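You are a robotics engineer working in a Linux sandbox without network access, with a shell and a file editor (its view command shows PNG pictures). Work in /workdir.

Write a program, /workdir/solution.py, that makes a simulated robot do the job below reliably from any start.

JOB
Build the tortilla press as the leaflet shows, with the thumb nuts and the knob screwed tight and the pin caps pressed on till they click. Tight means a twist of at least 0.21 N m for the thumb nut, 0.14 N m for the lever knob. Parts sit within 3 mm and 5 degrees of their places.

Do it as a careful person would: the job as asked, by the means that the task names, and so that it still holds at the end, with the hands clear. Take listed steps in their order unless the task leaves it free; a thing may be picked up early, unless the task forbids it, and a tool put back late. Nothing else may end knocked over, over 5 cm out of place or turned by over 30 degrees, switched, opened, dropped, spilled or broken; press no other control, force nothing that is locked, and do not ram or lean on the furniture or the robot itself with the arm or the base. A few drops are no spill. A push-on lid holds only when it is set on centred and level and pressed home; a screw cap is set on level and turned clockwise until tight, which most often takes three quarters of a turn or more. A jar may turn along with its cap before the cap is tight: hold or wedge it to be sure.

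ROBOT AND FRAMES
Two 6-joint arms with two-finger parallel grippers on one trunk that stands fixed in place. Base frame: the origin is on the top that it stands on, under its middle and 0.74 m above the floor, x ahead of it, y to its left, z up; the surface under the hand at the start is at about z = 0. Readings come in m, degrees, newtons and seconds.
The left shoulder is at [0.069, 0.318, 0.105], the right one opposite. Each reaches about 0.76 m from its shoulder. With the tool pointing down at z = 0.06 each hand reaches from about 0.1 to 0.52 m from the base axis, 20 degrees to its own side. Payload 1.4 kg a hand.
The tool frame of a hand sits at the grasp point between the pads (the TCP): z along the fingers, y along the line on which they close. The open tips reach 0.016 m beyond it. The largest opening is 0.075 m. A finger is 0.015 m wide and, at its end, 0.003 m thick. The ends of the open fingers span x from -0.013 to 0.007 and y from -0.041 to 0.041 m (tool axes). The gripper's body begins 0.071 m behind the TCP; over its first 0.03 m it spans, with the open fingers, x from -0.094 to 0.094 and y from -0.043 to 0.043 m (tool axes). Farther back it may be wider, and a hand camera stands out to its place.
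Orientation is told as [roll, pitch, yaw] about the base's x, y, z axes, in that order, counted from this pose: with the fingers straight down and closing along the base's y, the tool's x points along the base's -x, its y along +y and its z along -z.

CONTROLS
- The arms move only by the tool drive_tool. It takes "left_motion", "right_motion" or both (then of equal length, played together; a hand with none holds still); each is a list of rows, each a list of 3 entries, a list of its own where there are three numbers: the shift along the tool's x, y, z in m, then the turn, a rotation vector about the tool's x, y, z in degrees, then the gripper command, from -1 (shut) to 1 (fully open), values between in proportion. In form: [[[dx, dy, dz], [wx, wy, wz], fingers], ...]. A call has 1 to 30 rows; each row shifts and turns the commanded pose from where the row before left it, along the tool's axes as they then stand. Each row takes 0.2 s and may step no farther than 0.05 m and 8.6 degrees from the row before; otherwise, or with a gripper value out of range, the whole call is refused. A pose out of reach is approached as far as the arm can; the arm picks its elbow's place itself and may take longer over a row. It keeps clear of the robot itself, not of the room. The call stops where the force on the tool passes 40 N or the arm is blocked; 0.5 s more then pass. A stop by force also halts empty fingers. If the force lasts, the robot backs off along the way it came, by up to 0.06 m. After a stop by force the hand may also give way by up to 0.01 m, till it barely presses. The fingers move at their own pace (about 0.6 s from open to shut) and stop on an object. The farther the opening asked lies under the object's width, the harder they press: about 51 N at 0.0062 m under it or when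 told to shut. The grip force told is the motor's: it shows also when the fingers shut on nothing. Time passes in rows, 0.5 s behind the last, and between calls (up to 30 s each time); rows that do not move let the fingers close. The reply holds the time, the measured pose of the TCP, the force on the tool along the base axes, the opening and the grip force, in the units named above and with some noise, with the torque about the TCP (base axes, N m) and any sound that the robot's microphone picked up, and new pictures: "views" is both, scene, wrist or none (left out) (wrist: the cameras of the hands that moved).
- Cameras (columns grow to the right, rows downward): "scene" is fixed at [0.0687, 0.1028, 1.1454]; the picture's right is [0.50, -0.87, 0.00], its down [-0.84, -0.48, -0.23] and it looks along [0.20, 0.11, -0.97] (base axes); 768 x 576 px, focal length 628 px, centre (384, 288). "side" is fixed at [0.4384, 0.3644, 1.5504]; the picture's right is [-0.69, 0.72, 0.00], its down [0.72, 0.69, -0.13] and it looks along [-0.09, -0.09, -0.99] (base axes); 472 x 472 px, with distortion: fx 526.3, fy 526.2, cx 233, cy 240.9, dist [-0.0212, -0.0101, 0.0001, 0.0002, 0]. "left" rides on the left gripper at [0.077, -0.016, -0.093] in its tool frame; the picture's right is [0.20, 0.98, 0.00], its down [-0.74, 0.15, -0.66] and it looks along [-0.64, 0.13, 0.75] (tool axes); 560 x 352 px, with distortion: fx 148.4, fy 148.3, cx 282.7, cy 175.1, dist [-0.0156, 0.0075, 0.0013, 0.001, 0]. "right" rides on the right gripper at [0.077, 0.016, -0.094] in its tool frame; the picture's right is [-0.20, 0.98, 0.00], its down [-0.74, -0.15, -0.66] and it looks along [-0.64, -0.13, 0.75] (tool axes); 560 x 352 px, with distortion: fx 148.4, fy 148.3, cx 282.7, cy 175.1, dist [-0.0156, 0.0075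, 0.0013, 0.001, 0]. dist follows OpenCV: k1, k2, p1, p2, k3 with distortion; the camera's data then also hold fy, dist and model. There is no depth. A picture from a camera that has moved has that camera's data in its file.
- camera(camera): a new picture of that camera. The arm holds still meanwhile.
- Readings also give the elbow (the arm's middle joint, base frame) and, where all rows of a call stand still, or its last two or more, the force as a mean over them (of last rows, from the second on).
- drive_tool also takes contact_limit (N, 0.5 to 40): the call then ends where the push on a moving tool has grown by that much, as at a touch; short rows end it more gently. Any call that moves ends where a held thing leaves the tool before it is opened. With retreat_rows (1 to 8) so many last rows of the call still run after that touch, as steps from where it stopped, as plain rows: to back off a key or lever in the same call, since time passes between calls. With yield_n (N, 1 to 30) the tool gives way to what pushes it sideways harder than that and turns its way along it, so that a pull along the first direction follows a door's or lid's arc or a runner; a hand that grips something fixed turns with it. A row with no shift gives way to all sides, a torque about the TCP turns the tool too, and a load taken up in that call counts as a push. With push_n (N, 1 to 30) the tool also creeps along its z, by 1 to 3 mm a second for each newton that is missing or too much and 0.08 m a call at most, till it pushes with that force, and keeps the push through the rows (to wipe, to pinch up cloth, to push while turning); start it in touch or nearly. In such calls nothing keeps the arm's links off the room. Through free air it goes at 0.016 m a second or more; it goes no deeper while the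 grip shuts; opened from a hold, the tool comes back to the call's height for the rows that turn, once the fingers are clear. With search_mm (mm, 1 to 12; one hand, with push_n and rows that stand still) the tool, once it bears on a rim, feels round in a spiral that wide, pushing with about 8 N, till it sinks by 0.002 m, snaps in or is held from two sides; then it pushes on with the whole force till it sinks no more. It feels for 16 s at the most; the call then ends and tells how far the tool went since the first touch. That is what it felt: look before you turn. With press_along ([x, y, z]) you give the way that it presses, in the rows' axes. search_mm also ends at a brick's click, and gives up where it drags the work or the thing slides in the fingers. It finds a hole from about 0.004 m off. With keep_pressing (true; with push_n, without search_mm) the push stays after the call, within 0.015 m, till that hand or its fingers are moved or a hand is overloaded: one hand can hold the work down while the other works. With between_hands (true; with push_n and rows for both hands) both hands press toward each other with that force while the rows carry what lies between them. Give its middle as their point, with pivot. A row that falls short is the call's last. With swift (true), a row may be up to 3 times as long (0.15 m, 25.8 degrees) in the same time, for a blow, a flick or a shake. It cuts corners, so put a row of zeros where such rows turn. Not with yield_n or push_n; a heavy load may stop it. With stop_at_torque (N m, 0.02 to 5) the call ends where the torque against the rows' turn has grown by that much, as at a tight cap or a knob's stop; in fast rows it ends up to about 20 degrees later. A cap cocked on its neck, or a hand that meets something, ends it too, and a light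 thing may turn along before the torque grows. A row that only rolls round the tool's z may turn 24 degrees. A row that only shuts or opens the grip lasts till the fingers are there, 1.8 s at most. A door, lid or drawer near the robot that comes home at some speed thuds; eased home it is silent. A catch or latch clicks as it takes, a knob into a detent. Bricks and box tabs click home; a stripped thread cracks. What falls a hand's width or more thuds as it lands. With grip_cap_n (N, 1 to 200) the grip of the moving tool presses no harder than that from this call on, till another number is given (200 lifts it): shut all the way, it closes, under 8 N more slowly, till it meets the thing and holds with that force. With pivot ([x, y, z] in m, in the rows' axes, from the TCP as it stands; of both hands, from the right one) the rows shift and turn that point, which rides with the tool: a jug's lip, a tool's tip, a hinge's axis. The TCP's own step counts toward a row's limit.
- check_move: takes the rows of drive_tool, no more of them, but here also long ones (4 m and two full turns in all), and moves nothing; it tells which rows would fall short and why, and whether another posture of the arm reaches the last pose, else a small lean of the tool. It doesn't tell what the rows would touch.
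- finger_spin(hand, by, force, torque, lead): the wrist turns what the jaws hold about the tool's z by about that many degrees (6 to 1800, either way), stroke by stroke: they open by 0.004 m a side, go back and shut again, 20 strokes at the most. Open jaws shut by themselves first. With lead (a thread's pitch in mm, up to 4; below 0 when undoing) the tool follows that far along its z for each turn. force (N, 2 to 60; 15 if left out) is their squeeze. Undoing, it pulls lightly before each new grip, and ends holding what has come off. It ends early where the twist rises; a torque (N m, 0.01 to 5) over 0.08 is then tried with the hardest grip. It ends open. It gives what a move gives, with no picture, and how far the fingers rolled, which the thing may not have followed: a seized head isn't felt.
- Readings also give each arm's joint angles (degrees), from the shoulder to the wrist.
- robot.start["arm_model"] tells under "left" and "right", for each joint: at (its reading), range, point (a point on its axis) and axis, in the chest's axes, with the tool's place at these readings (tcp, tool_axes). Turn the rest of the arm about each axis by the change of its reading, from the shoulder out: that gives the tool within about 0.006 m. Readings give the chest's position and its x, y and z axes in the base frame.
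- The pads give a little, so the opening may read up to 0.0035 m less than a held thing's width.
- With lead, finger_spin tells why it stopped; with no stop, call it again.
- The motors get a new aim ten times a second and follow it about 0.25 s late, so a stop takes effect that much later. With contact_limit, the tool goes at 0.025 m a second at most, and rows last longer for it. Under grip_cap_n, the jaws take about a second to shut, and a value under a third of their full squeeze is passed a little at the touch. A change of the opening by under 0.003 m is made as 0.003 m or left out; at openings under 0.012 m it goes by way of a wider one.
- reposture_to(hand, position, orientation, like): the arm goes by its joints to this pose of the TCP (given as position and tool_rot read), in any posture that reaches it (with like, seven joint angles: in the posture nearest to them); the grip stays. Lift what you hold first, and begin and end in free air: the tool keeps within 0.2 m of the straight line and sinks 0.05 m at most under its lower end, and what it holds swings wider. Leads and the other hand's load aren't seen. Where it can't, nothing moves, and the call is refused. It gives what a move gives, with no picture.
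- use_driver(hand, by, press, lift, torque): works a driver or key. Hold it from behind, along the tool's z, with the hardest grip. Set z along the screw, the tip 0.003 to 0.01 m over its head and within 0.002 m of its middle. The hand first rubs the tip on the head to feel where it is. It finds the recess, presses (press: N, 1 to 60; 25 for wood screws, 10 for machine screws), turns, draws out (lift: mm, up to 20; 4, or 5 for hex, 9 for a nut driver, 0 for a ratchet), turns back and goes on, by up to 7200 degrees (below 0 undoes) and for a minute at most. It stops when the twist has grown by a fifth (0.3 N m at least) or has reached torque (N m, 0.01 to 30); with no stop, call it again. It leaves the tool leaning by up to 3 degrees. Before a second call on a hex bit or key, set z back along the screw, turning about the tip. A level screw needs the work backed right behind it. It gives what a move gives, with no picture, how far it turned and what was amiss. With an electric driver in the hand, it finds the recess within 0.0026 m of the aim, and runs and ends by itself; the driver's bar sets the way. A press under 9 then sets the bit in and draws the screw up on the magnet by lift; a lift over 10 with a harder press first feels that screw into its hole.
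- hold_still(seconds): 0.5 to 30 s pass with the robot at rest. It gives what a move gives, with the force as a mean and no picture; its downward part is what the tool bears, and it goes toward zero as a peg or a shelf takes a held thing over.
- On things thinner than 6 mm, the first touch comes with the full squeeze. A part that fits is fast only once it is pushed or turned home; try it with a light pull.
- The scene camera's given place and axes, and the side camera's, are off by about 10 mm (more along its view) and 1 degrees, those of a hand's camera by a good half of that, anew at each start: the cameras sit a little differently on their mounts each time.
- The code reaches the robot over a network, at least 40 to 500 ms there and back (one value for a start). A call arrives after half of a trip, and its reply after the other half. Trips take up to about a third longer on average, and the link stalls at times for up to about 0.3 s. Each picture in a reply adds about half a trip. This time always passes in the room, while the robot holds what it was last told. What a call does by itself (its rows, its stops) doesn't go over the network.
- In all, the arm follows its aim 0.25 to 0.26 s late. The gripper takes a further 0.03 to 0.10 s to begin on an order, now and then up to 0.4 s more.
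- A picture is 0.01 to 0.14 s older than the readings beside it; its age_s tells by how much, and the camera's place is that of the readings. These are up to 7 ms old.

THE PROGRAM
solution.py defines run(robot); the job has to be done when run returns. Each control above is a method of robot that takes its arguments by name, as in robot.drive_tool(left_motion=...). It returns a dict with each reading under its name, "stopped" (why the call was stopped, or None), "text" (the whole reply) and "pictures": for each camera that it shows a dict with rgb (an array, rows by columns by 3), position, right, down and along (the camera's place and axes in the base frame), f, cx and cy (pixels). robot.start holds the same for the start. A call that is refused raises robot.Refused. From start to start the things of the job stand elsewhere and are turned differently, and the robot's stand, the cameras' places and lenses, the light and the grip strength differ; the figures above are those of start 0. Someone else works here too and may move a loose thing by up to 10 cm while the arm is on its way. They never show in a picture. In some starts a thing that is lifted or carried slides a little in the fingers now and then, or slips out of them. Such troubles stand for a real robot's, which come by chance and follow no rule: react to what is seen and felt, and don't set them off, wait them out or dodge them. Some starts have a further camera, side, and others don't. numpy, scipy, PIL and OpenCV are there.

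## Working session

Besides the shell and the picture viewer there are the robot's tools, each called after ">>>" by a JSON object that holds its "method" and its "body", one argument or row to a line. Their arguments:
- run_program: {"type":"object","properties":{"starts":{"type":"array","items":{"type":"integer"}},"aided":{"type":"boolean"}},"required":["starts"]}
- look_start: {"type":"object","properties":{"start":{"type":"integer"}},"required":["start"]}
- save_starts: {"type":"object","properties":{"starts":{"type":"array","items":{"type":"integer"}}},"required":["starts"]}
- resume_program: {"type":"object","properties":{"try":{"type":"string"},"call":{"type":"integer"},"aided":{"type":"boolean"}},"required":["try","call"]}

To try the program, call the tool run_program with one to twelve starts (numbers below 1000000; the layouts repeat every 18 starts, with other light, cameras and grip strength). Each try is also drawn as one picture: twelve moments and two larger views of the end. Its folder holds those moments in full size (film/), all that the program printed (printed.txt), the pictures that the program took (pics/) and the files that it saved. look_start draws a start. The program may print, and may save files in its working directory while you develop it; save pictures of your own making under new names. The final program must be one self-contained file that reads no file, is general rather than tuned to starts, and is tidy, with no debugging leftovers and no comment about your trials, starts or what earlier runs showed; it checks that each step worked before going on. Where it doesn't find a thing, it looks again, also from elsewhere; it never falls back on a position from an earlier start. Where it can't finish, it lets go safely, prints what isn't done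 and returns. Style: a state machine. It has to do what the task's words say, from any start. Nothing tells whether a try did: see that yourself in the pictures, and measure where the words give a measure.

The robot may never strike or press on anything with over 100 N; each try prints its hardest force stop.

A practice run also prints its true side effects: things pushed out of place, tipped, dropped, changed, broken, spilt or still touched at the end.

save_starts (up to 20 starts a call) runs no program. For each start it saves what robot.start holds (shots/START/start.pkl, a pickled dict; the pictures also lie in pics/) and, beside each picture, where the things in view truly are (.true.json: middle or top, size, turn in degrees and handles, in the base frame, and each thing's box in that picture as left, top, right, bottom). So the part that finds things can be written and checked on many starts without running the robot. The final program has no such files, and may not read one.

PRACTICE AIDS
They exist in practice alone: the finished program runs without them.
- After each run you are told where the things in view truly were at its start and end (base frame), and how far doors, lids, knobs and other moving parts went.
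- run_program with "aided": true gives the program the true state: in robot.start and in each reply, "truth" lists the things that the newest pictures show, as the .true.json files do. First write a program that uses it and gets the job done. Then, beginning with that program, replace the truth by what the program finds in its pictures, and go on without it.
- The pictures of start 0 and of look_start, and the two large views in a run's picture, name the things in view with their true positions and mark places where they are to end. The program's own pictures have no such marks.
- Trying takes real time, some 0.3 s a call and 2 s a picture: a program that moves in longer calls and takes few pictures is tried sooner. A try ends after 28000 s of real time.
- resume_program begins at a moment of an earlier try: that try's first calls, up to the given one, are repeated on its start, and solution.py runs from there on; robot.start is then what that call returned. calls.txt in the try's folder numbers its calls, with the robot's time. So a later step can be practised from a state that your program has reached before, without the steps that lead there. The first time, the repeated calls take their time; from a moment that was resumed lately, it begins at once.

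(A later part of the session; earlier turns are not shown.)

```bash
cd /workdir; cat src/s11_skills.py src/s12_job.py
```

```text
# ---------------------------------------------------------------------------------------------
# Picking, placing, pressing and screwing
# ---------------------------------------------------------------------------------------------

FULL_GRIP, LIGHT_GRIP = 200, {"nut": 25, "knob": 19}
SEATED, TIGHT = 0.17, {"nut": 0.3, "knob": 0.2}
WIGGLE = (0.4, -0.4, 0.4, -0.4, 0.4, -0.4, 0.35, -0.25, 0.12, 0)
LEAD, HARDEST_PUSH = 0.012, 6


class Hands(Planner):
    def drive(self, plans, **options):
        stopped = super().drive(plans, **options)
        for arm in self.arms:
            if arm.held and arm.width < (min(HANDLING[arm.held.kind].widths) - 8) * MM:
                thing = self.unload(arm, None)
                self.forget(thing)
                raise Trouble(f"the {thing.kind} slipped out of the fingers")
        return stopped

    def feel(self, arm, thing):
        """Checks that the shut fingers have the thing between them."""
        misses = arm.width / MM - np.array(HANDLING[thing.kind].widths)
        if not np.any((misses > -5) & (misses < 3)):
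            raise Trouble(f"the fingers closed to {arm.width:.4f} m on the {thing.kind}")

    def unload(self, arm, parent):
        thing, arm.held, arm.joints.load = arm.held, None, []
        thing.hand_to(parent)
        return thing

    def close_in(self, arm, thing, grip, way, distance):
        """From that far off along way, looks once more and brings the open fingers round a thing."""
        self.settle(arm, raised(thing.pose @ grip, 0.8 * distance, way), 2 * MM, tries=2)
        self.look(arm, thing)
        if self.slide(arm, raised(thing.pose @ grip, 0.003, way)):
            raise Trouble(f"the hand met something on its way to the {thing.kind}")
        self.settle(arm, thing.pose @ grip, 1 * MM, tries=3)

    def squeeze(self, arm, thing):
        if self.drive({arm: [(arm.aim, SHUT)] * 2}, grip_cap_n=FULL_GRIP):
            raise Trouble("the fingers were stopped")
        if arm.width < (min(HANDLING[thing.kind].widths) - 12) * MM:
            self.forget(thing)
        self.feel(arm, thing)

    def grasp(self, arm, thing, grip, way):
        """Takes a thing into the hand, from the hover over it."""
        self.close_in(arm, thing, grip, way, HOVER)
        self.squeeze(arm, thing)
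        slip = untwist(inv(arm.hand.pose) @ thing.pose @ grip) * (1, 0, 1, 0, 1, 0)
        thing.put(arm.hand, twist(slip) @ inv(squared(grip)), spread(0.01, 0.01))
        thing.blur(thing.looseness((0.8, 0.3, 0.6), (0.7, 1.5, 0.7), arm.hand.pose @ shift(z=0.008)))
        centre = apply(thing.local, CENTRES_OF_MASS.get(thing.kind, thing.shape.middle))
        arm.held, arm.joints.load = thing, [(6, centre, MASSES[thing.kind] * GRAVITY)]

    def take_hold(self, arm, thing, grip):
        """Grips a pin's head or a cap where it sits."""
        way = -(thing.pose @ grip)[:3, 2]
        thing.blur(spread((0.3, 3, 0.3), (0.5, 5, 0.5)))
        self.travel(arm, self.reach(arm, raised(thing.pose @ grip, HOVER, way)), HANDLING[thing.kind].width + WIDE)
        self.look(arm, thing, thing.parent)
        self.close_in(arm, thing, grip, way, HOVER)
        self.squeeze(arm, thing)

    def let_go(self, arm, parent=None):
        """Eases off and opens the fingers a little."""
        if arm.held:
            self.unload(arm, parent)
        plan = self.rows_through(arm, [arm.q], 0.01)
        aim = plan[-1][0]
        self.drive({arm: plan + [(aim, arm.opening)] + [(aim, min(arm.width + NARROW + 1 * MM, FULL_OPENING))] * 2})

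    def draw_off(self, arm, way):
        """Moves straight out along way or, where that is cramped, along the way with the most room."""
        aside = [unit(ring(disc(1, corners=8), slope)) for slope in (1, 0.15)]
        ways = np.vstack([way, Z, -arm.hand.pose[:3, 2], *aside])
        poses = raised(arm.hand.pose, np.linspace(0, HOVER, 8)[1:], ways[:, None])
        qs = arm.solve(poses)
        reached = np.cumprod(arm.slack(qs) > 0, 1) > 0
        scores = np.full(reached.shape, -1 * MM)
        scores[reached] = np.minimum(self.space(arm).clearance(qs[reached]), 2 * MM)
        best = (scores.sum(1) + 6 * MM * (np.arange(len(ways)) == 0)).argmax()
        if reached[best, 0] and self.slide(arm, poses[best][reached[best]][-1]):
            raise Trouble(f"the {arm.name} hand did not come free")

    def holding_at(self, arm, T):
        return T @ inv(arm.held.local)

    def align(self, arm, viewers, anchor, seat, *guides):
        """Looks and corrects until the held part stands at seat in anchor's frame."""
        for _ in range(4):
            for viewer in viewers:
                self.look(viewer, arm.held, anchor, *guides)
            T = self.holding_at(arm, anchor.pose @ seat)
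            if self.miss(arm, T) < 0.7 * MM:
                return
            self.settle(arm, T, 0.7 * MM, tries=3)

    def wiggle_to(self, arm, T, push=None):
        """Goes over to a pose near by under a fading wiggle; may push with a force as well."""
        q = self.reach(arm, T)
        shares = np.minimum(np.arange(1, len(WIGGLE) + 1) / 6, 1)
        aims = arm.aim + np.outer(shares, arm.command(q, push) - arm.aim) + np.outer(WIGGLE, quiet_dither(q))
        return self.drive({arm: [(aim, arm.opening) for aim in aims]})

    def short_of(self, arm, T, way):
        """How far the held part's keys have yet to go along way until the hand is at T."""
        keys = apply(arm.held.local, HANDLING[arm.held.kind].keys)
        return ((apply(T, keys) - apply(arm.hand.pose, keys)) @ way).max()

    def work_in(self, arm, T, way, rim):
        """Works the held part along way until the hand is at T; tells how far short it stays.

        Stuck on the rim, which lies that far before T, it taps round about; past it, it pushes harder.
        What the other hand gives way, if it holds the counterpart, is not counted as gained.
        """
        other, key = self.other(arm), apply(arm.held.local, HANDLING[arm.held.kind].keys[0])
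        taps, stood = list(T @ arm.held.local @ TAPS[arm.held.kind] @ inv(arm.held.local)), other.hand.pose

        def still_to_go():
            return self.short_of(arm, T, way) + (other.hand.pose - stood)[:3, 3] @ way

        force, short = 0.0, still_to_go()
        while short > 1 * MM:
            aimed = max(short - LEAD, -0.002)
            if self.wiggle_to(arm, raised(T, aimed, -way), force * way):
                break
            before, short = short, still_to_go()
            on_rim = short > rim - max(0.0025, rim / 7)
            if before - short > 0.003 and short - aimed < 0.0055:
                force = max(force - 1, 0)
            elif short < 0.0025 or (on_rim and not taps) or (force == HARDEST_PUSH and before - short < 1 * MM):
                break
            elif on_rim:
                lag = apply(T, key) - apply(arm.hand.pose, key)
                T, force = raised(taps.pop(0), 0.6, np.clip(lag - way * (lag @ way), -0.003, 0.003)), 0.0
                self.wiggle_to(arm, raised(T, max(rim, short) + 0.003, -way))
                short = still_to_go()
            else:
                force = min(force + 1.5, HARDEST_PUSH)
        return short

    def press_together(self, pushes):
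        """Pushes each hand along its way, harder and harder, until a snap is heard."""
        postures, snaps = {arm: arm.q for arm in pushes}, self.snaps

        def lean_in(force, rows):
            aims = {arm: arm.command(postures[arm], way * force) for arm, way in pushes.items()}
            rows = max(rows, *(int(np.abs(aims[arm] - arm.aim).sum() / 6) + 1 for arm in pushes))
            shares = np.r_[np.arange(1, rows + 1) / rows, 1, 1]
            return self.drive({arm: [(arm.aim + (aims[arm] - arm.aim) * share, arm.opening) for share in shares]
                               for arm in pushes})

        for force in (5, 10, 13, 15, 17, 19, 21):
            if lean_in(force, 4) or self.snaps > snaps:
                break
        lean_in(0, 8)

    def swing(self, arm, axis, grip, start, end, stride):
        """The aims that turn the hand about the z of axis from one angle to another."""
        angles = np.linspace(start, end, 1 + max(1, int(np.ceil(abs(end - start) / stride))))[1:]
        return [arm.command(q) for q in self.reach(arm, axis @ turn(2, angles) @ grip)]

    def stroke(self, arm, thing, axis, grip, sweep, slowly):
        """Grips and turns clockwise; tells whether the torque rose, and the pose that it turned axis to.

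        A quick stroke grips so lightly that the fingers slip before the thread can strip.
        """
        if slowly:
            sweep, stride, options = min(sweep, 56), 2, dict(stop_at_torque=TIGHT[thing.kind], grip_cap_n=FULL_GRIP)
        else:
            stride, options = 15, dict(stop_at_torque=SEATED, grip_cap_n=LIGHT_GRIP[thing.kind], swift=True)
        aims = [arm.aim] + self.swing(arm, axis, grip, 0, -sweep, stride)
        stopped = self.drive({arm: [(aim, SHUT) for aim in aims]}, **options)
        self.feel(arm, thing)
        return "torque" in (stopped or ""), inv(axis) @ arm.hand.pose @ inv(grip)

    def swing_back(self, arm, thing, axis, grip, angle, lead):
        """Opens and turns back, aiming ahead by lead for the joints' friction; gives the lead for next time."""
        aims = [arm.aim] * 2 + [aim + lead for aim in self.swing(arm, axis, grip, -angle, 0, 18)]
        if self.drive({arm: [(aim, HANDLING[thing.kind].width + WIDE) for aim in aims]}, swift=True):
            raise Trouble(f"the hand met something round the {thing.kind}")
        return np.clip(lead + 0.7 * (self.reach(arm, axis @ grip) - arm.q), -STICTION, STICTION)


# ---------------------------------------------------------------------------------------------
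# Fitting the parts to the press
# ---------------------------------------------------------------------------------------------

THREAD_RUN, THREAD_PITCH = 0.006, 0.001
SNAP_RUN, PIN_PLAY = 0.0036, 0.0026


def thread_of(kind):
    """How far over its seat a part comes to rest before it is screwed down."""
    return THREAD_RUN if kind in SCREWED else 0.0


def sits(thing, T, above=0.0):
    """Whether a part is believed to be at T, or up to that far before it."""
    how = HANDLING[thing.kind]
    keys = how.keys[:1] if thing.kind in SWIVELLING else how.keys
    misses = apply(inv(T) @ thing.pose, keys) - keys
    along = misses @ how.way
    return along.max() < above + 0.0035 and norm(misses - np.outer(along, how.way)).max() < 0.006


class Fitter(Hands):
    """fitted holds the parts on the press by their step's name, and done counts the finished steps."""

    def __init__(self, robot):
        super().__init__(robot)
        self.base = next(thing for thing in self.missing if thing.kind == "base")
        self.fitted, self.done = {"base": self.base}, 0

    @property
    def step(self):
        return LEAFLET[min(self.done, len(LEAFLET) - 1)]

    @property
    def anchor(self):
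        return self.fitted[self.step.anchor]

    @property
    def pin(self):
        """The pin that this step's cap goes on."""
        return self.fitted[self.step.name.replace("cap", "pin")] if self.step.kind == "cap" else None

    def loose(self, kind):
        return [thing for thing in self.things if thing.kind == kind and thing.parent is None]

    def forget(self, thing):
        """A part that has gone from the press has to be fitted anew; the plate and the lever cannot go."""
        if thing.kind in SWIVELLING and thing in self.fitted.values():
            return thing.hand_to(self.base)
        super().forget(thing)
        for number, step in enumerate(LEAFLET):
            if self.fitted.get(step.name) is thing:
                del self.fitted[step.name]
                self.done = min(self.done, number)
        if thing is self.base:
            raise Trouble("the base is not where it was")

    def nudge(self, mm, *parts):
        """Allows that the base has been pushed, and those of parts that can swing swung, by about that much."""
        self.base.blur(self.base.looseness((mm, mm, 0.01), (0.01, 0.01, mm / 3)))
        for part in parts:
            if part.kind in SWIVELLING:
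                pivot = part.pose @ shift(*HANDLING[part.kind].keys[0])
                part.blur(part.looseness((mm / 3, mm / 3, 0.01), (0.01, 0.01, 0.6 * mm), pivot))

    def seat_near(self, T):
        """Of the like seats of this step's part on its anchor, the one that is turned most as T."""
        seats = self.step.seat @ HANDLING[self.step.kind].seat_turns
        return min(seats, key=lambda seat: apart(self.anchor.pose @ seat, T)[1])

    def square_up(self, thing):
        """Of a thing's like turns, counts from the one that stands upright and faces like the base."""
        turns = HANDLING[thing.kind].turns
        poses = inv(self.base.pose) @ thing.pose @ turns
        thing.rebase(turns[(2 * poses[:, 2, 2] + poses[:, 0, 0]).argmax()])

    def insert(self, arm, anchor, seat, travel):
        """Moves the held part from that far off to its seat on anchor; tells which hands looked on."""
        thing, how, other = arm.held, HANDLING[arm.held.kind], self.other(arm)
        run, guides, viewers = thread_of(thing.kind), [self.base], [arm]
        if thing.kind == "cap":
            run, guides, viewers = SNAP_RUN, [self.base, self.pin], [other, arm]
        hover, rest = raised(seat, travel, how.way), raised(seat, run, how.way)
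        for attempt in range(3):
            if thing.kind in WATCHED or (attempt and thing.kind != "cap"):
                postures = self.line(arm, self.holding_at(arm, anchor.pose @ rest))
                if self.watch(other, thing, self.base, postures=postures):
                    viewers = [other, arm]
            self.nudge(1, anchor)
            self.align(arm, viewers, anchor, hover, *guides)
            short = self.work_in(arm, self.holding_at(arm, anchor.pose @ rest), -anchor.pose[:3, :3] @ how.way,
                                 travel - CLEARANCE - run)
            if short < 0.0035 and how.way is not Z:
                return viewers
            for viewer in viewers:
                self.look(viewer, thing, self.base)
            droop = 0.0035 * (thing.kind in SWIVELLING)
            if short < 0.0035 + droop and sits(thing, anchor.pose @ rest, droop):
                return viewers
            self.slide(arm, self.holding_at(arm, anchor.pose @ hover), 0.005)
        raise Trouble(f"the {thing.kind} does not go into its place")

    def leave(self, arm, anchor):
        """Lets go of a part that is now on the press."""
        thing = arm.held
        self.let_go(arm, anchor if anchor.kind in SWIVELLING else self.base)
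        self.square_up(thing)
        self.nudge(0.3)
        thing.blur(thing.looseness(0.7, 0.5))
        self.draw_off(arm, Z if HANDLING[thing.kind].way is Z else -arm.hand.pose[:3, 2])

    def take_again(self, thing, anchor, seat, travel):
        """Grips a part that is on the press and moves it to seat; tells which hands looked on."""
        _, arm, _, grip, way, *_ = self.plan_regrip(thing)
        self.park(self.other(arm))
        self.travel(arm, self.reach(arm, raised(thing.pose @ grip, HOVER, way)), HANDLING[thing.kind].width + WIDE)
        self.look(arm, thing, self.base)
        self.grasp(arm, thing, grip, way)
        viewers = self.insert(arm, anchor, seat, travel)
        self.leave(arm, anchor)
        return viewers

    def check_seat(self, viewers, height):
        """Looks whether this step's part sits that high over its seat; if so, believes its fit."""
        thing, anchor = self.fitted[self.step.name], self.anchor
        for viewer in viewers:
            self.look(viewer, thing, thing.parent, self.base)
        place = anchor.pose @ raised(self.seat_near(thing.pose), height)
        if sits(thing, place):
            offset, information = untwist(inv(thing.pose) @ place), np.linalg.inv(spread(*PLAY[thing.kind]))
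            self.belief.absorb(anchor, thing, Fit(offset, information, information @ offset, 1, 1))

    def thread_left(self, thing):
        return np.clip((inv(self.anchor.pose @ self.step.seat) @ thing.pose)[2, 3], 0, THREAD_RUN)

    def screw(self, thing, arm, axis, grip, sweep):
        """Screws a part down about axis, given on the anchor, till slow strokes cannot turn it."""
        slowly, stuck, lead = False, 0, np.zeros(6)
        for _ in range(int(3000 / sweep) + 12):
            T = raised(self.anchor.pose @ axis, self.thread_left(thing) - 0.5 * MM)
            self.settle(arm, T @ grip, 1.5 * MM, tries=2)
            resisted, turned = self.stroke(arm, thing, T, grip, sweep, slowly)
            angle = (30 - heading(turned)) % 360 - 30
            thing.local = thing.local @ shift(z=-min(angle / 360 * THREAD_PITCH, self.thread_left(thing)))
            stuck = stuck + 1 if slowly and resisted and angle < 12 else 0
            if stuck >= (1 if self.thread_left(thing) < THREAD_PITCH else 3):
                return
            slowly, lead = resisted, self.swing_back(arm, thing, T, grip, angle, lead)
            if norm(turned[:2, 3]) > 0.0025:
                self.nudge(1.5, self.anchor)
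                self.look(arm, thing, self.anchor, self.base)
        raise Trouble(f"the {thing.kind} does not get tight")

    def steady_pin(self, arm, T):
        """Has the other hand hold the pin's head against the bracket, clear of this hand at T."""
        holds, costs = self.rate_pairs(arm, T[None], self.pin)
        if not np.isfinite(costs).any():
            raise Trouble("the other hand cannot hold the pin")
        other, hold = self.other(arm), holds[costs.argmin()]
        if not np.isfinite(self.space(other, without=[self.pin]).rate(hold, -hold[:3, 2], HOVER)):
            self.park(arm)
        self.take_hold(other, self.pin, inv(self.pin.pose) @ hold)
        way = -self.anchor.pose[:3, 1]
        self.wiggle_to(other, raised(other.hand.pose, 0.002, way), 3.5 * way)

    def press_cap(self, arm):
        """Presses the cap and its pin together, lets go of the pin and sets the cap against the bracket."""
        other, way = self.other(arm), self.anchor.pose[:3, 1]
        self.press_together({arm: way, other: -way})
        self.nudge(2)
        self.let_go(other)
        self.draw_off(other, -other.hand.pose[:3, 2])
        if self.snaps:
            self.wiggle_to(arm, raised(arm.hand.pose, PIN_PLAY, way), 2 * way)
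            self.pin.local = self.pin.local @ shift(y=PIN_PLAY)


# ---------------------------------------------------------------------------------------------
# The job as a state machine: each state returns the next one
# ---------------------------------------------------------------------------------------------

ATTEMPTS_A_STEP = 20
STRAIGHT, STRAIGHT_ENOUGH = 0.0012, 0.0025


class Job(Fitter):
    def __init__(self, robot):
        super().__init__(robot)
        self.attempts, self.tight, self.move = 0, False, None

    def run(self, state):
        while state:
            try:
                state = state()
            except (Trouble, np.linalg.LinAlgError) as trouble:
                print(f"{self.step.name}: {trouble}")
                for arm in self.arms:
                    arm.mishaps.append(arm.hand.pose)
                self.attempts += 1
                state = self.recover
            if self.attempts > ATTEMPTS_A_STEP:
                state = self.give_up()

    def survey(self):
        """Finds the parts and measures them from close by."""
        for arm in self.arms:
            self.wrist_picture(arm)
        self.tour(lambda: self.missing)
        for arm in self.arms:
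            self.base.seen_close = False
            self.inspect(self.base, [arm])
        if self.base in self.missing:
            raise Trouble("the base is not to be found")
        for thing in sorted(self.things, key=lambda thing: -thing.centre[1]):
            if thing.kind != "leaflet" and thing.parent is None:
                self.inspect(thing, self.nearest_arms(thing))
        return self.next_step

    def next_step(self):
        """Picks the state that takes the present step further."""
        if self.done == len(LEAFLET):
            return self.finish
        if self.base in self.missing:
            return self.survey
        thing = self.fitted.get(self.step.name)
        if thing is None:
            return self.choose
        if thing.kind == "cap":
            return self.review if self.snaps else self.press
        if self.tight:
            return self.review if thing.kind == "knob" else self.tick_off
        if not sits(thing, self.anchor.pose @ self.seat_near(thing.pose), thread_of(thing.kind)):
            return self.refit
        return self.tighten if thing.kind in SCREWED else self.tick_off

    def tick_off(self):
        print(f"{self.step.name}: done")
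        self.done += 1
        self.attempts, self.snaps, self.tight = 0, 0, False
        for arm in self.arms:
            arm.mishaps.clear()
        return self.next_step

    def choose(self):
        """Looks for this step's part and plans its move."""
        kind = self.step.kind
        self.attempts += 1
        self.scan_with("scene")
        self.seek(kind, lambda: not self.loose(kind))
        for thing in self.loose(kind):
            self.inspect(thing, self.nearest_arms(thing))
        if not self.loose(kind):
            self.attempts += 6
            raise Trouble(f"no {kind} is to be found")
        self.move = self.plan_move(self.loose(kind), self.anchor.pose @ self.step.seat, self.pin)
        return self.fetch

    def fetch(self):
        """Picks the part up, unless it or its neighbours turn out to lie elsewhere."""
        _, arm, thing, grip, way, *_ = self.move
        opening, expected, missing = HANDLING[thing.kind].width + WIDE, thing.pose, len(self.missing)
        self.park(self.other(arm))
        self.travel(arm, self.reach(arm, raised(thing.pose @ grip, HOVER, way)), opening)
        if not self.look(arm, thing, others=5):
            arm.mishaps.append(thing.pose @ grip)
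            if thing in self.things:
                self.forget(thing)
        if len(self.missing) > missing:
            self.scan_with(arm)
            return self.choose
        distance, angle = apart(expected, thing.pose)
        room = self.space(arm, opening, [thing]).rate(thing.pose @ grip, way, HOVER)
        if distance > 0.008 or angle > 6 or not np.isfinite(room):
            return self.choose
        self.grasp(arm, thing, grip, way)
        self.draw_off(arm, way)
        self.look(arm, thing)
        return self.set_down if self.move.is_relay else self.fit

    def set_down(self):
        """Puts the held part on the table."""
        _, arm, thing, _, _, place, _ = self.move
        self.park(self.other(arm))
        self.travel(arm, self.reach(arm, self.holding_at(arm, raised(place, 0.02))))
        self.look(arm, thing, others=4)
        self.settle(arm, self.holding_at(arm, raised(place, 0.012)), 2 * MM, tries=2)
        self.wiggle_to(arm, self.holding_at(arm, raised(place, -0.002)))
        if self.short_of(arm, self.holding_at(arm, place), -Z) > 0.005:
            raise Trouble(f"something is in the way under the {thing.kind}")
        self.let_go(arm)
        self.square_up(thing)
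        lying = GUISES[thing.kind].lying
        thing.put(None, shift(*thing.pose[:2, 3]) @ turn(2, heading(thing.pose)) @ lying, spread(0.01, 0.01))
        thing.blur(thing.looseness((3, 3, 0.15), (0.05, 0.05, 2)))
        self.draw_off(arm, Z)
        self.look(arm, thing)
        return self.next_step

    def fit(self):
        """Brings the held part to its seat; a cap is pressed on at once."""
        _, arm, thing, _, _, place, _ = self.move
        how, anchor, seat = HANDLING[thing.kind], self.anchor, self.seat_near(place)
        if self.pin:
            self.steady_pin(arm, self.holding_at(arm, anchor.pose @ seat))
        self.travel(arm, self.reach(arm, self.holding_at(arm, anchor.pose @ raised(seat, how.travel, how.way))))
        viewers = self.insert(arm, anchor, seat, how.travel)
        self.fitted[self.step.name] = thing
        if self.pin:
            self.press_cap(arm)
        self.leave(arm, anchor)
        self.check_seat(viewers, thread_of(thing.kind))
        return self.next_step

    def refit(self):
        """Takes a part again that has not stayed in its place."""
        thing = self.fitted[self.step.name]
        self.attempts += 1
        viewers = self.take_again(thing, self.anchor, self.seat_near(thing.pose), HANDLING[thing.kind].travel)
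        self.check_seat(viewers, thread_of(thing.kind))
        return self.next_step

    def tighten(self):
        """Screws down a nut or the knob that stands on its thread."""
        thing, anchor = self.fitted[self.step.name], self.anchor
        _, arm, axis, grip, sweep = self.plan_strokes(thing, anchor.pose @ self.step.seat)
        start = raised(axis, self.thread_left(thing)) @ grip
        axis, first_grip = inv(anchor.pose) @ axis, inv(thing.pose) @ start
        self.park(self.other(arm))
        self.travel(arm, self.reach(arm, raised(start, 0.02)), HANDLING[thing.kind].width + WIDE)
        seen = self.look(arm, thing, anchor, self.base)
        self.close_in(arm, thing, first_grip, Z, 0.02)
        if not seen:
            self.squeeze(arm, thing)
        self.screw(thing, arm, axis, grip, sweep)
        self.tight = True
        self.let_go(arm)
        thing.blur(thing.looseness((0.3, 0.3, 3), 0.3))
        self.nudge(2, anchor)
        self.draw_off(arm, Z)
        self.check_seat([arm], 0)
        if not sits(thing, anchor.pose @ self.seat_near(thing.pose)):
            self.tight = False
            raise Trouble(f"the {thing.kind} has jammed over its seat")
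        return self.next_step

    def press(self):
        """Takes a loose cap and its pin anew, with the stiffest holds, and presses them together."""
        cap = self.fitted[self.step.name]
        arm = min(self.arms, key=lambda arm: arm.side * self.anchor.pose[1, 1])
        poses, costs = self.rate_holds(arm, cap)
        costs = costs + self.rate_pairs(arm, poses, self.pin)[1].min(0, initial=np.inf)
        if not np.isfinite(costs).any():
            raise Trouble("the hands cannot hold the cap and its pin")
        self.park(arm)
        self.steady_pin(arm, poses[costs.argmin()])
        self.take_hold(arm, cap, inv(cap.pose) @ poses[costs.argmin()])
        self.press_cap(arm)
        self.let_go(arm)
        self.draw_off(arm, -arm.hand.pose[:3, 2])
        if not self.snaps:
            raise Trouble("the cap does not click")
        return self.next_step

    def review(self):
        """Sets the plate or the lever straight if this step has swung it about its pin."""
        step = [step for step in LEAFLET[:self.done] if step.kind in SWIVELLING][-1]
        thing, (pivot, end) = self.fitted[step.name], HANDLING[step.kind].keys
        self.nudge(2.5, thing)
        seen = False
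        for arm in self.arms:
            self.watch(arm, thing, self.base, key=1)
            seen |= self.look(arm, thing, self.base)
        if not seen:
            raise Trouble(f"the {thing.kind} is not to be seen")
        seat = inv(self.base.pose) @ thing.pose
        aside = apply(inv(step.seat) @ seat, end)[1]
        if abs(aside) < min(STRAIGHT * (1 + self.attempts / 8), STRAIGHT_ENOUGH):
            return self.tick_off
        self.attempts += 2
        swing = shift(*pivot) @ turn(2, aside / (pivot - end)[0] / DEG) @ shift(*-pivot)
        self.take_again(thing, self.base, seat @ swing, 0.002)
        return self.review

    def recover(self):
        """Frees both hands, putting down what they carry."""
        self.nudge(2)
        for arm in self.arms:
            if arm.opening == SHUT and arm.held in (None, *self.fitted.values()):
                self.let_go(arm, self.anchor if arm.held and arm.held.kind in ("pad", "knob") else self.base)
                self.draw_off(arm, -arm.hand.pose[:3, 2])
        for arm in self.arms:
            if arm.held:
                self.set_fingers(arm, SHUT)
                self.look(arm, arm.held)
                self.scan_with("scene")
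                self.move = self.plan_set_down(arm)
                return self.set_down
        return self.next_step

    def finish(self):
        for arm in self.arms:
            self.park(arm)
        print("The tortilla press is built.")

    def give_up(self):
        """Puts down what the hands hold and draws them back."""
        for arm in self.arms:
            with suppress(Trouble):
                if arm.held not in (None, *self.fitted.values()):
                    self.move = self.plan_set_down(arm)
                    self.set_down()
            with suppress(Trouble):
                if arm.opening == SHUT:
                    self.let_go(arm)
                    self.draw_off(arm, Z)
                self.park(arm)
        print("Not done:", ", ".join(step.name for step in LEAFLET[self.done:]) or "drawing the hands back")


def run(robot):
    job = Job(robot)
    job.run(job.survey)
```

```bash
cd /workdir; cat src/s07_grips.py src/s10_plan.py
```

```text
# ---------------------------------------------------------------------------------------------
# How each kind of part is gripped, lies and goes into its place
# ---------------------------------------------------------------------------------------------

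Grip = namedtuple("Grip", "pose cost")
CLEARANCE = 0.006


class Handling(namedtuple("Handling", "widths grips turns seat_turns way travel marks")):
    """A part goes in against its way, from travel off, which is CLEARANCE before it could touch.

    turns leave its shape as it is, seat_turns its fit. widths are those that its grips close on,
    marks the points that have to meet (both in mm).
    """

    @property
    def width(self):
        return max(self.widths) * MM

    @property
    def keys(self):
        return np.array(self.marks) * MM

    @property
    def weights(self):
        return 1 - 0.7 * np.abs(self.way)


def at(x=0, y=0, z=0):
    return shift(x * MM, y * MM, z * MM)


def pinch(point, leans, depth, yaw=0, tilt=0, cost=0.0):
    """Grips that close along y turned by yaw and tilt, with point (mm) that far beyond the TCP."""
    return [Grip(at(*point) @ turn(2, yaw) @ turn(0, tilt) @ turn(1, lean) @ DOWN @ at(z=-depth), cost + (lean / 45) ** 2)
            for lean in leans]


def squared(grip):
    """A slightly tilted grip as it is once the fingers have turned the part flat against them."""
    closing, point = grip[:3, 1], apply(grip, PINCH)
    R = Rotation.from_rotvec(np.cross(closing, unit(closing * (1, 1, 0))) * (abs(closing[2]) < 0.5)).as_matrix()
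    return pose(R, point - R @ point) @ grip


def both_ways(point, leans, depth, yaw=0, **options):
    return pinch(point, leans, depth, yaw, **options) + pinch(point, leans, depth, yaw + 180, **options)


def low_pinch(point, depth, **options):
    """Grips on a flat part: those that lean far stand higher, to keep the fingers off the table."""
    return pinch(point, FINE_LEANS, depth, **options) + pinch(np.add(point, (0, 0, 2)), (-54, -45, 45), depth, **options)


LEANS = range(-60, 46, 15)
FINE_LEANS = range(-36, 37, 9)
ONCE, TWICE, ALL_ROUND = turn(2, [0]), turn(2, [0, 180]), turn(2, np.arange(0, 360, 15))
EIGHT_FLATS, ANY_ROLL = turn(1, np.arange(0, 360, 45)), turn(1, np.arange(0, 360, 15))
HANDLING = {
    "fork": Handling((37.4, 27.6), pinch((0, 0, 75), LEANS, 2) + pinch((0, 0, 56), (-90, -75, -60), 2)
                     + both_ways((0, 16.8, 78), LEANS, 2, yaw=90, cost=3),
                     TWICE, TWICE, Z, 0.021, [(0, FORK_STUD_Y, 0), (0, -FORK_STUD_Y, 0)]),
    "hinge": Handling((37.4, 27.6), pinch((0, 0, 33), LEANS, 2) + both_ways((0, 16.8, 36), LEANS, 2, yaw=90, cost=3),
                      TWICE, TWICE, Z, 0.021, [(0, HINGE_STUD_Y, 0), (0, -HINGE_STUD_Y, 0)]),
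    "plate": Handling([28], [grip for x, cost in ((7.5, 0), (-4, 1), (-15, 2.5))
                              for grip in both_ways((x, 0, 34), range(-60, 43, 6), 3, cost=cost)],
                      ONCE, ONCE, Z, 0.037, [(PLATE_HOLE_X, 0, 20), (PEGS_X, 0, 0)]),
    "lever": Handling([28], [grip for x in (0, -30, 30, -60, 60, -85)
                              for grip in both_ways((x, 0, 12), LEANS, 8, cost=(x / 50) ** 2)],
                      ONCE, ONCE, Z, 0.03, [(LEVER_HOLE_X, 0, 0), (LEVER_STUD_X, 0, 0)]),
    "pad": Handling([28], [grip for x in (0, -26, 26) for grip in low_pinch((x, 0, 11), 10, cost=abs(x) / 20)]
                    + [grip for x in (0, -26, 26) for tilt in (-14, 14)
                       for grip in pinch((x, 0, 14), FINE_LEANS, 10, tilt=tilt, cost=5 + abs(x) / 20)],
                    TWICE, TWICE, Z, 0.018, [(25, 0, 0), (-25, 0, 0)]),
    "nut": Handling([27], low_pinch((0, 0, 11), 10.5), ALL_ROUND, ALL_ROUND, Z, 0.017, [(0, 0, 0)]),
    "knob": Handling([35], pinch((0, 0, 23), LEANS, 6), ALL_ROUND, ALL_ROUND, Z, 0.017, [(0, 0, 0)]),
    "pin": Handling([21.4], both_ways((0, 10.5, 0), FINE_LEANS, 10.5, yaw=90),
                    EIGHT_FLATS, ANY_ROLL, Y, 0.059, [(0, -SHANK, 0)]),
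    "cap": Handling([21.9], both_ways((0, -2, 0), FINE_LEANS, 10.5, yaw=90),
                    EIGHT_FLATS, ANY_ROLL, -Y, 0.0215, [(0, CAP_HALF, 0)]),
}

SCREWED, SWIVELLING, WATCHED = ("nut", "knob"), ("plate", "lever"), ("plate", "lever", "pin")
HOLDS = {"pin": both_ways((0, 10.5, 0), range(-90, 91, 15), 10.5, yaw=90),
         "cap": both_ways((0, -2, 0), range(-90, 91, 15), 10.5, yaw=90)}

MASSES = {"plate": 0.53, "fork": 0.32, "hinge": 0.27, "lever": 0.12, "nut": 0.055, "pin": 0.05,
          "pad": 0.04, "knob": 0.03, "cap": 0.01}
# How far a part may sit from its place, as deviations in mm and degrees.
PLAY = {"fork": ((0.5, 0.5, 0.1), (0.1, 0.1, 0.4)), "hinge": ((0.5, 0.5, 0.1), (0.1, 0.1, 0.4)),
        "plate": ((1, 1.5, 0.1), (0.1, 0.1, 1)), "lever": ((1, 1.5, 0.3), (0.3, 0.3, 1)),
        "pad": ((0.6, 0.6, 0.1), (0.1, 0.1, 1)), "nut": (0.3, 0.2), "knob": (0.3, 0.2),
        "pin": ((0.5, 1.5, 0.5), (1, 30, 1)), "cap": ((0.5, 1.5, 0.5), (1, 30, 1))}
CENTRES_OF_MASS = {"plate": (0.0075, 0, 0.015), "fork": (0, 0, 0.026), "hinge": (0, 0, 0.01)}


def spiral(step, axis=2, yaw=0.0):
    """Poses spread evenly (step in mm) across an axis, ever farther out and turned a little to and fro."""
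    angles = np.arange(11) * 137.5
    arms = np.outer(step * MM * np.sqrt(np.arange(11)), X)
    return raised(turn(2, yaw * np.sin(angles * 2 * DEG)), 1, (turn(axis, angles)[:, :3, :3] @ arms[..., None])[..., 0])


# Where to try next, from its supposed place, when a part has come down on a rim.
SIDEWAYS = np.array([at(y=1.2 * step) for step in (0, 1, -1, 2, -2, 3, -3, 4, -4)])
TAPS = {"plate": SIDEWAYS, "lever": SIDEWAYS, "fork": spiral(1.1, yaw=0.9), "hinge": spiral(1.1, yaw=0.8),
        "pad": spiral(1.1, yaw=1.5), "nut": spiral(0.9), "knob": spiral(0.9),
        "pin": spiral(1.6, 1), "cap": spiral(1.6, 1)}


# The leaflet's steps: each part with its place on a part that is already there.
Step = namedtuple("Step", "name kind anchor seat")
LEAFLET = [
    Step("lever bracket", "fork", "base", at(FORK_X, 0, BOARD_TOP)),
    Step("hinge bracket", "hinge", "base", at(HINGE_X, 0, BOARD_TOP)),
    *(Step(f"thumb nut {n}", "nut", "base", at(x, y, BOARD_TOP + FOOT)) for n, (x, y) in enumerate(STUDS, 1)),
    Step("plate", "plate", "base", at(0, 0, BOARD_TOP)),
    Step("hinge pin", "pin", "hinge bracket", at(0, EAR_OUTSIDE, HINGE_HOLE_Z)),
    Step("hinge cap", "cap", "hinge bracket", at(0, -EAR_OUTSIDE - CAP_HALF, HINGE_HOLE_Z)),
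    Step("wear pad", "pad", "plate", at(PEGS_X, 0, RIB_TOP)),
    Step("lever", "lever", "base", at(FORK_X - LEVER_HOLE_X, 0, BOARD_TOP + RIB_TOP + PAD_TOP)),
    Step("lever pin", "pin", "lever bracket", at(0, EAR_OUTSIDE, FORK_HOLE_Z)),
    Step("lever cap", "cap", "lever bracket", at(0, -EAR_OUTSIDE - CAP_HALF, FORK_HOLE_Z)),
    Step("knob", "knob", "lever", at(LEVER_STUD_X, 0, LEVER_TOP)),
]


def grip_poses(kind):
    return np.array([grip.pose for grip in HANDLING[kind].grips])


def grip_costs(kind):
    return np.array([grip.cost for grip in HANDLING[kind].grips])


# ---------------------------------------------------------------------------------------------
# Choosing hands, grips and places
# ---------------------------------------------------------------------------------------------

HOVER = 0.035
WIDE, NARROW = 0.014, 0.007
STROKE_STEP = 12
SNAP_FORCE = 18.0
FURTHER_RELAY = 12.0

# grip: the hand in the thing's frame. way: along which it leaves. place: where the thing goes.
Move = namedtuple("Move", "cost arm thing grip way place is_relay")
Strokes = namedtuple("Strokes", "cost arm axis grip sweep")
Options = namedtuple("Options", "poses ways costs")


def cheapest(poses, ways, costs):
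    """Keeps the cheapest option in each row."""
    rows, best = np.arange(len(costs)), costs.argmin(1)
    return Options(poses[rows, best], np.broadcast_to(ways, costs.shape + (3,))[rows, best], costs[rows, best])


def yielding(arm, qs, way):
    """A cost for how far the aims must lie beyond the hand to press along way."""
    aims = qs + joint_torques(qs, [(6, PINCH, way * SNAP_FORCE)]) * (1 / NM_PER_DEGREE + arm.joints.sag)
    lead = norm((chain(aims)[-1] - chain(qs)[-1])[:, :3, 3])
    return 2 * (lead / 0.1) ** 2 + 5 * ramp(arm.slack(aims), 2, -4)


class Planner(Finder):
    def room(self, arm, opening, without, alone=False):
        """An empty hand's space with the other arm parked, or left out."""
        space, other = self.space(arm, opening, without, carrying=False), self.other(arm)
        space.other = None if alone else other.balls(self.parking(other), FULL_OPENING)
        return space

    def rate_picks(self, arm, thing, T, ask=False):
        """For each grip, the best way to take a thing lying at T: from above, or along the fingers."""
        how = HANDLING[thing.kind]
        space = self.room(arm, how.width + WIDE, [thing])
        poses = T @ how.turns @ grip_poses(thing.kind)[:, None]
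        ways = np.concatenate([np.broadcast_to(Z, poses.shape[:2] + (3,)), -poses[..., :3, 2]], 1)
        poses = np.concatenate([poses, poses], 1)
        costs = np.where(ways[..., 2] > 0.6, space.rate(poses, ways, HOVER) + 2 * (1 - ways[..., 2]), np.inf)
        if ask:
            costs[self.barred(space, poses, ways, costs + grip_costs(thing.kind)[:, None])] = np.inf
        return cheapest(poses, ways, costs)

    def barred(self, space, poses, ways, costs):
        """Which picks to drop: those near an arm's foot, but for a few that the robot says it allows."""
        arm, near, allowed = space.arm, np.isfinite(costs), 0
        qs = arm.solve(raised(poses[near][:, None], (HOVER, HOVER / 2, 0), ways[near][:, None]))
        near[near.copy()] = np.minimum(space.zone_gap(qs[:, 0]), space.zone_gap(qs[:, -1])) < 0.022
        worth = near & (costs < costs[~near].min(initial=np.inf))
        for i in np.argsort(np.where(worth, costs, np.inf), None)[:min(worth.sum(), 30)]:
            i = np.unravel_index(i, costs.shape)
            for each in self.arms:
                self.park(each)
            if abs(arm.opening - space.opening) > 1 * MM:
                self.set_fingers(arm, space.opening)
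            outward = unit(min(((poses[i] - mount)[:3, 3] * (1, 1, 0) for mount in MOUNTS.values()), key=norm))
            hover, grip = arm.solve(raised(raised(poses[i], (HOVER, 0), ways[i]), -0.003, outward))
            outside = space.nudged(hover, outward * 0.08)
            stations = [arm.q, OVERLOOK + SWIVEL * outside[0] / 2, outside]
            if self.permits(arm, [*np.linspace(*stations[:2], 8)[1:], *np.linspace(*stations[1:], 8)[1:], hover, grip]):
                near[i], allowed = False, allowed + 1
                if allowed == 4:
                    break
        return near

    def rate_puts(self, arm, thing, T, pin=None):
        """For each grip, the best way to bring a thing to T.

        A close fit needs a bent elbow, and a cap the other hand on its pin.
        """
        how = HANDLING[thing.kind]
        poses, way = T @ how.seat_turns @ grip_poses(thing.kind)[:, None], T[:3, :3] @ how.way
        costs = self.room(arm, how.width + NARROW, [thing], pin).rate(poses, way, how.travel)
        good = np.isfinite(costs)
        if thing.kind in SWIVELLING:
            elbows = np.minimum(*(arm.solve(raised(poses[good], height))[:, 2] for height in (0, how.travel)))
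            costs[good] += 8 * ramp(elbows, -35, -62) ** 2
        if pin:
            costs[good] += self.rate_pairs(arm, poses[good], pin)[1].min(0, initial=np.inf)
        return cheapest(poses, way, costs)

    def rate_holds(self, arm, thing):
        """The ways to take hold of a pin's head or a cap where it sits."""
        space = self.room(arm, HANDLING[thing.kind].width + WIDE, [thing], alone=True)
        poses = thing.pose @ ANY_ROLL @ np.array([grip.pose for grip in HOLDS[thing.kind]])[:, None]
        costs = space.rate(poses, -poses[..., :3, 2], HOVER)
        return poses[np.isfinite(costs)], costs[np.isfinite(costs)]

    def rate_pairs(self, arm, poses, pin):
        """The other hand's holds on a pin, and the cost of each with each of this hand's poses at the cap."""
        other, way = self.other(arm), pin.pose[:3, 1]
        if not len(poses) or arm.side * way[1] > 0:
            return [], np.zeros((0, len(poses)))
        holds, costs = self.rate_holds(other, pin)
        if not len(holds):
            return [], np.zeros((0, len(poses)))
        qs, other_qs = arm.solve(poses), other.solve(holds)
        balls, (others, radii) = arm.balls(qs, 0.03), other.balls(other_qs, 0.03)
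        gaps = np.array([ball_clearance(*balls, centres, radii) for centres in others])
        costs = (costs + yielding(other, other_qs, -way))[:, None] + yielding(arm, qs, way)
        return holds, np.where(gaps > 0.004, costs + 3 * ramp(gaps, 0.025, 0) ** 2, np.inf)

    def plan_move(self, things, T, pin=None):
        """The best move of one of things to T, or else to a place from which it can go on to T."""
        puts = {arm: self.rate_puts(arm, things[0], T, pin) for arm in self.arms}
        picks = {(thing, arm): self.rate_picks(arm, thing, thing.pose, ask=True) for thing in things for arm in self.arms}
        move = min((self.join(arm, thing, picks[thing, arm], puts[arm]) for thing, arm in picks),
                   key=lambda move: move.cost)
        if move.cost > 4 + min(options.costs.min() for options in puts.values()):
            for thing in things:
                relay = self.plan_relay(thing, {arm: picks[thing, arm] for arm in self.arms}, puts)
                move = relay if relay and relay.cost + 2 < move.cost else move
        if move.cost > 100:
            raise Trouble(f"no grip takes the {things[0].kind} to its place")
        return move

    def join(self, arm, thing, picks, puts):
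        costs = picks.costs + puts.costs + grip_costs(thing.kind)
        i = costs.argmin()
        grip = inv(thing.pose) @ picks.poses[i]
        return Move(costs[i], arm, thing, grip, picks.ways[i], puts.poses[i] @ inv(grip), False)

    def plan_regrip(self, thing):
        """The best grip on a part where it sits."""
        picks = {arm: self.rate_picks(arm, thing, thing.pose) for arm in self.arms}
        move = min((self.join(arm, thing, picks[arm], picks[arm]) for arm in self.arms), key=lambda move: move.cost)
        if move.cost > 100:
            raise Trouble(f"no hand can take the {thing.kind} again")
        return move

    def vacant_spots(self, thing):
        """Poses at which a thing could lie on the table, and how far from everything else."""
        cells = grid(np.arange(80) * 0.01, np.arange(-100, 100) * 0.01, [0.005])
        gaps = np.minimum((self.walls - cells @ WALL_WAYS.T).min(1), cells[:, 0])
        for shape, T in [(t.shape, t.pose) for t in self.things if t is not thing] + [(STAND, np.eye(4))]:
            for height in (0, 0.03):
                gaps = np.minimum(gaps, shape_distance(shape, apply(inv(T), cells + Z * height)))
        random = np.random.default_rng(len(self.belief.frames) + int(self.reply["t"]))
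        spots = stands(random.uniform((0.05, -0.7, 0), (0.62, 0.7, 360), (12000, 3))) @ GUISES[thing.kind].lying
        body = grid(*(np.linspace(a, b, 2 + int((b - a) / 0.02)) for a, b in zip(thing.shape.low[:2], thing.shape.high)), [0])
        i, j = np.moveaxis(np.rint(apply(spots, body)[..., :2] / 0.01).astype(int), -1, 0)
        room = gaps.reshape(80, 200)[np.clip(i, 0, 79), np.clip(j + 100, 0, 199)].min(1)
        return spots[room > 0.015], room[room > 0.015]

    def plan_relay(self, thing, picks, puts):
        """A move to a free place on the table, where some hand can take the thing anew."""
        spots, room = self.vacant_spots(thing)
        puts = {arm: options._replace(costs=np.minimum(options.costs, options.costs.min() + FURTHER_RELAY))
                for arm, options in puts.items()}
        turns = HANDLING[thing.kind].turns
        poses = turns[turns[:, 2, 2] > 0.99][::1 + len(turns) // 12] @ grip_poses(thing.kind)[:, None]
        spots, room = (values[:300000 // poses[..., 0, 0].size] for values in (spots, room))
        first, second = [], []
        for arm in self.arms:
            into, tools = inv(arm.foot.pose), spots[:, None, None] @ poses
            slack = np.minimum(*(arm.slack(unchain(into @ shift(z=z) @ tools) - arm.joints.offsets) for z in (0, HOVER)))
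            costs = 2 * ramp(slack.max(2), 12, 0) ** 2 + 1e3 * (slack.max(2) < 3) + grip_costs(thing.kind)
            first.append((costs + picks[arm].costs).min(1))
            second.append((costs + puts[arm].costs).min(1))
        extras = 2 * ramp(room, 0.045, 0.01) ** 2 + 2 * norm(spots[:, :3, 3] - thing.centre)
        hopes = np.min(first, 0) + np.min(second, 0) + extras
        best = None
        for i in np.argsort(hopes)[:25]:
            if hopes[i] > (best.cost - 0.7 if best else 100):
                break
            there = {arm: self.rate_picks(arm, thing, spots[i]) for arm in self.arms}
            move = min((self.join(arm, thing, picks[arm], there[arm]) for arm in self.arms), key=lambda m: m.cost)
            cost = move.cost + extras[i] + min(self.join(arm, thing, there[arm], puts[arm]).cost for arm in self.arms)
            if cost < (best.cost if best else 100):
                best = move._replace(cost=cost, is_relay=True)
        return best

    def plan_set_down(self, arm):
        """The move that puts what a hand holds on a free place near by."""
        thing, how = arm.held, HANDLING[arm.held.kind]
        spots, room = self.vacant_spots(thing)
        costs = 2 * ramp(room, 0.045, 0.01) ** 2 + 5 * norm(spots[:, :3, 3] - thing.centre)
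        poses = spots[:, None] @ how.turns[::1 + len(how.turns) // 12] @ inv(thing.local)
        costs = np.where((arm.slack(arm.solve(poses)) > 8) & (poses[..., 2, 2] < -0.4), costs[:, None], np.inf)
        likeliest = costs.argsort(None)[:300]
        poses, costs = poses.reshape(-1, 4, 4)[likeliest], costs.ravel()[likeliest]
        costs += self.room(arm, how.width + WIDE, [thing]).rate(poses, Z, HOVER)
        if not np.isfinite(costs).any():
            raise Trouble(f"there is no place for the {thing.kind}")
        return Move(costs.min(), arm, thing, inv(thing.local), Z, poses[costs.argmin()] @ thing.local, True)

    def plan_strokes(self, thing, T):
        """The hand and grip that can turn a part at its seat T farthest in one stroke."""
        plans = []
        for arm in self.arms:
            axes, grips = T @ turn(2, -np.arange(0, 360, STROKE_STEP)), grip_poses(thing.kind)
            space = self.room(arm, HANDLING[thing.kind].width + WIDE, [thing])
            poses = axes @ grips[:, None]
            costs = space.rate(poses, Z, 0.02)
            costs[np.isfinite(costs)] += 3 * (space.zone_gap(arm.solve(poses[np.isfinite(costs)])) < 0.02)
            for limit, extra in ((2.6, 0), (6, 10)):
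                runs = np.stack([np.roll(costs < limit, -k, 1) for k in range(len(axes))], -1).cumprod(-1).sum(-1)
                for grip, run, cost in zip(grips, runs, grip_costs(thing.kind)):
                    sweep = min(run.max() - 1, 15) * STROKE_STEP
                    if sweep > 0:
                        start = (run.argmax() + (run.max() - 1 - sweep // STROKE_STEP) // 2) % len(axes)
                        plans.append(Strokes(200 / sweep + cost + extra, arm, axes[start], grip, sweep))
        if not plans:
            raise Trouble(f"no hand can turn the {thing.kind}")
        return min(plans, key=lambda plan: plan.cost)
```

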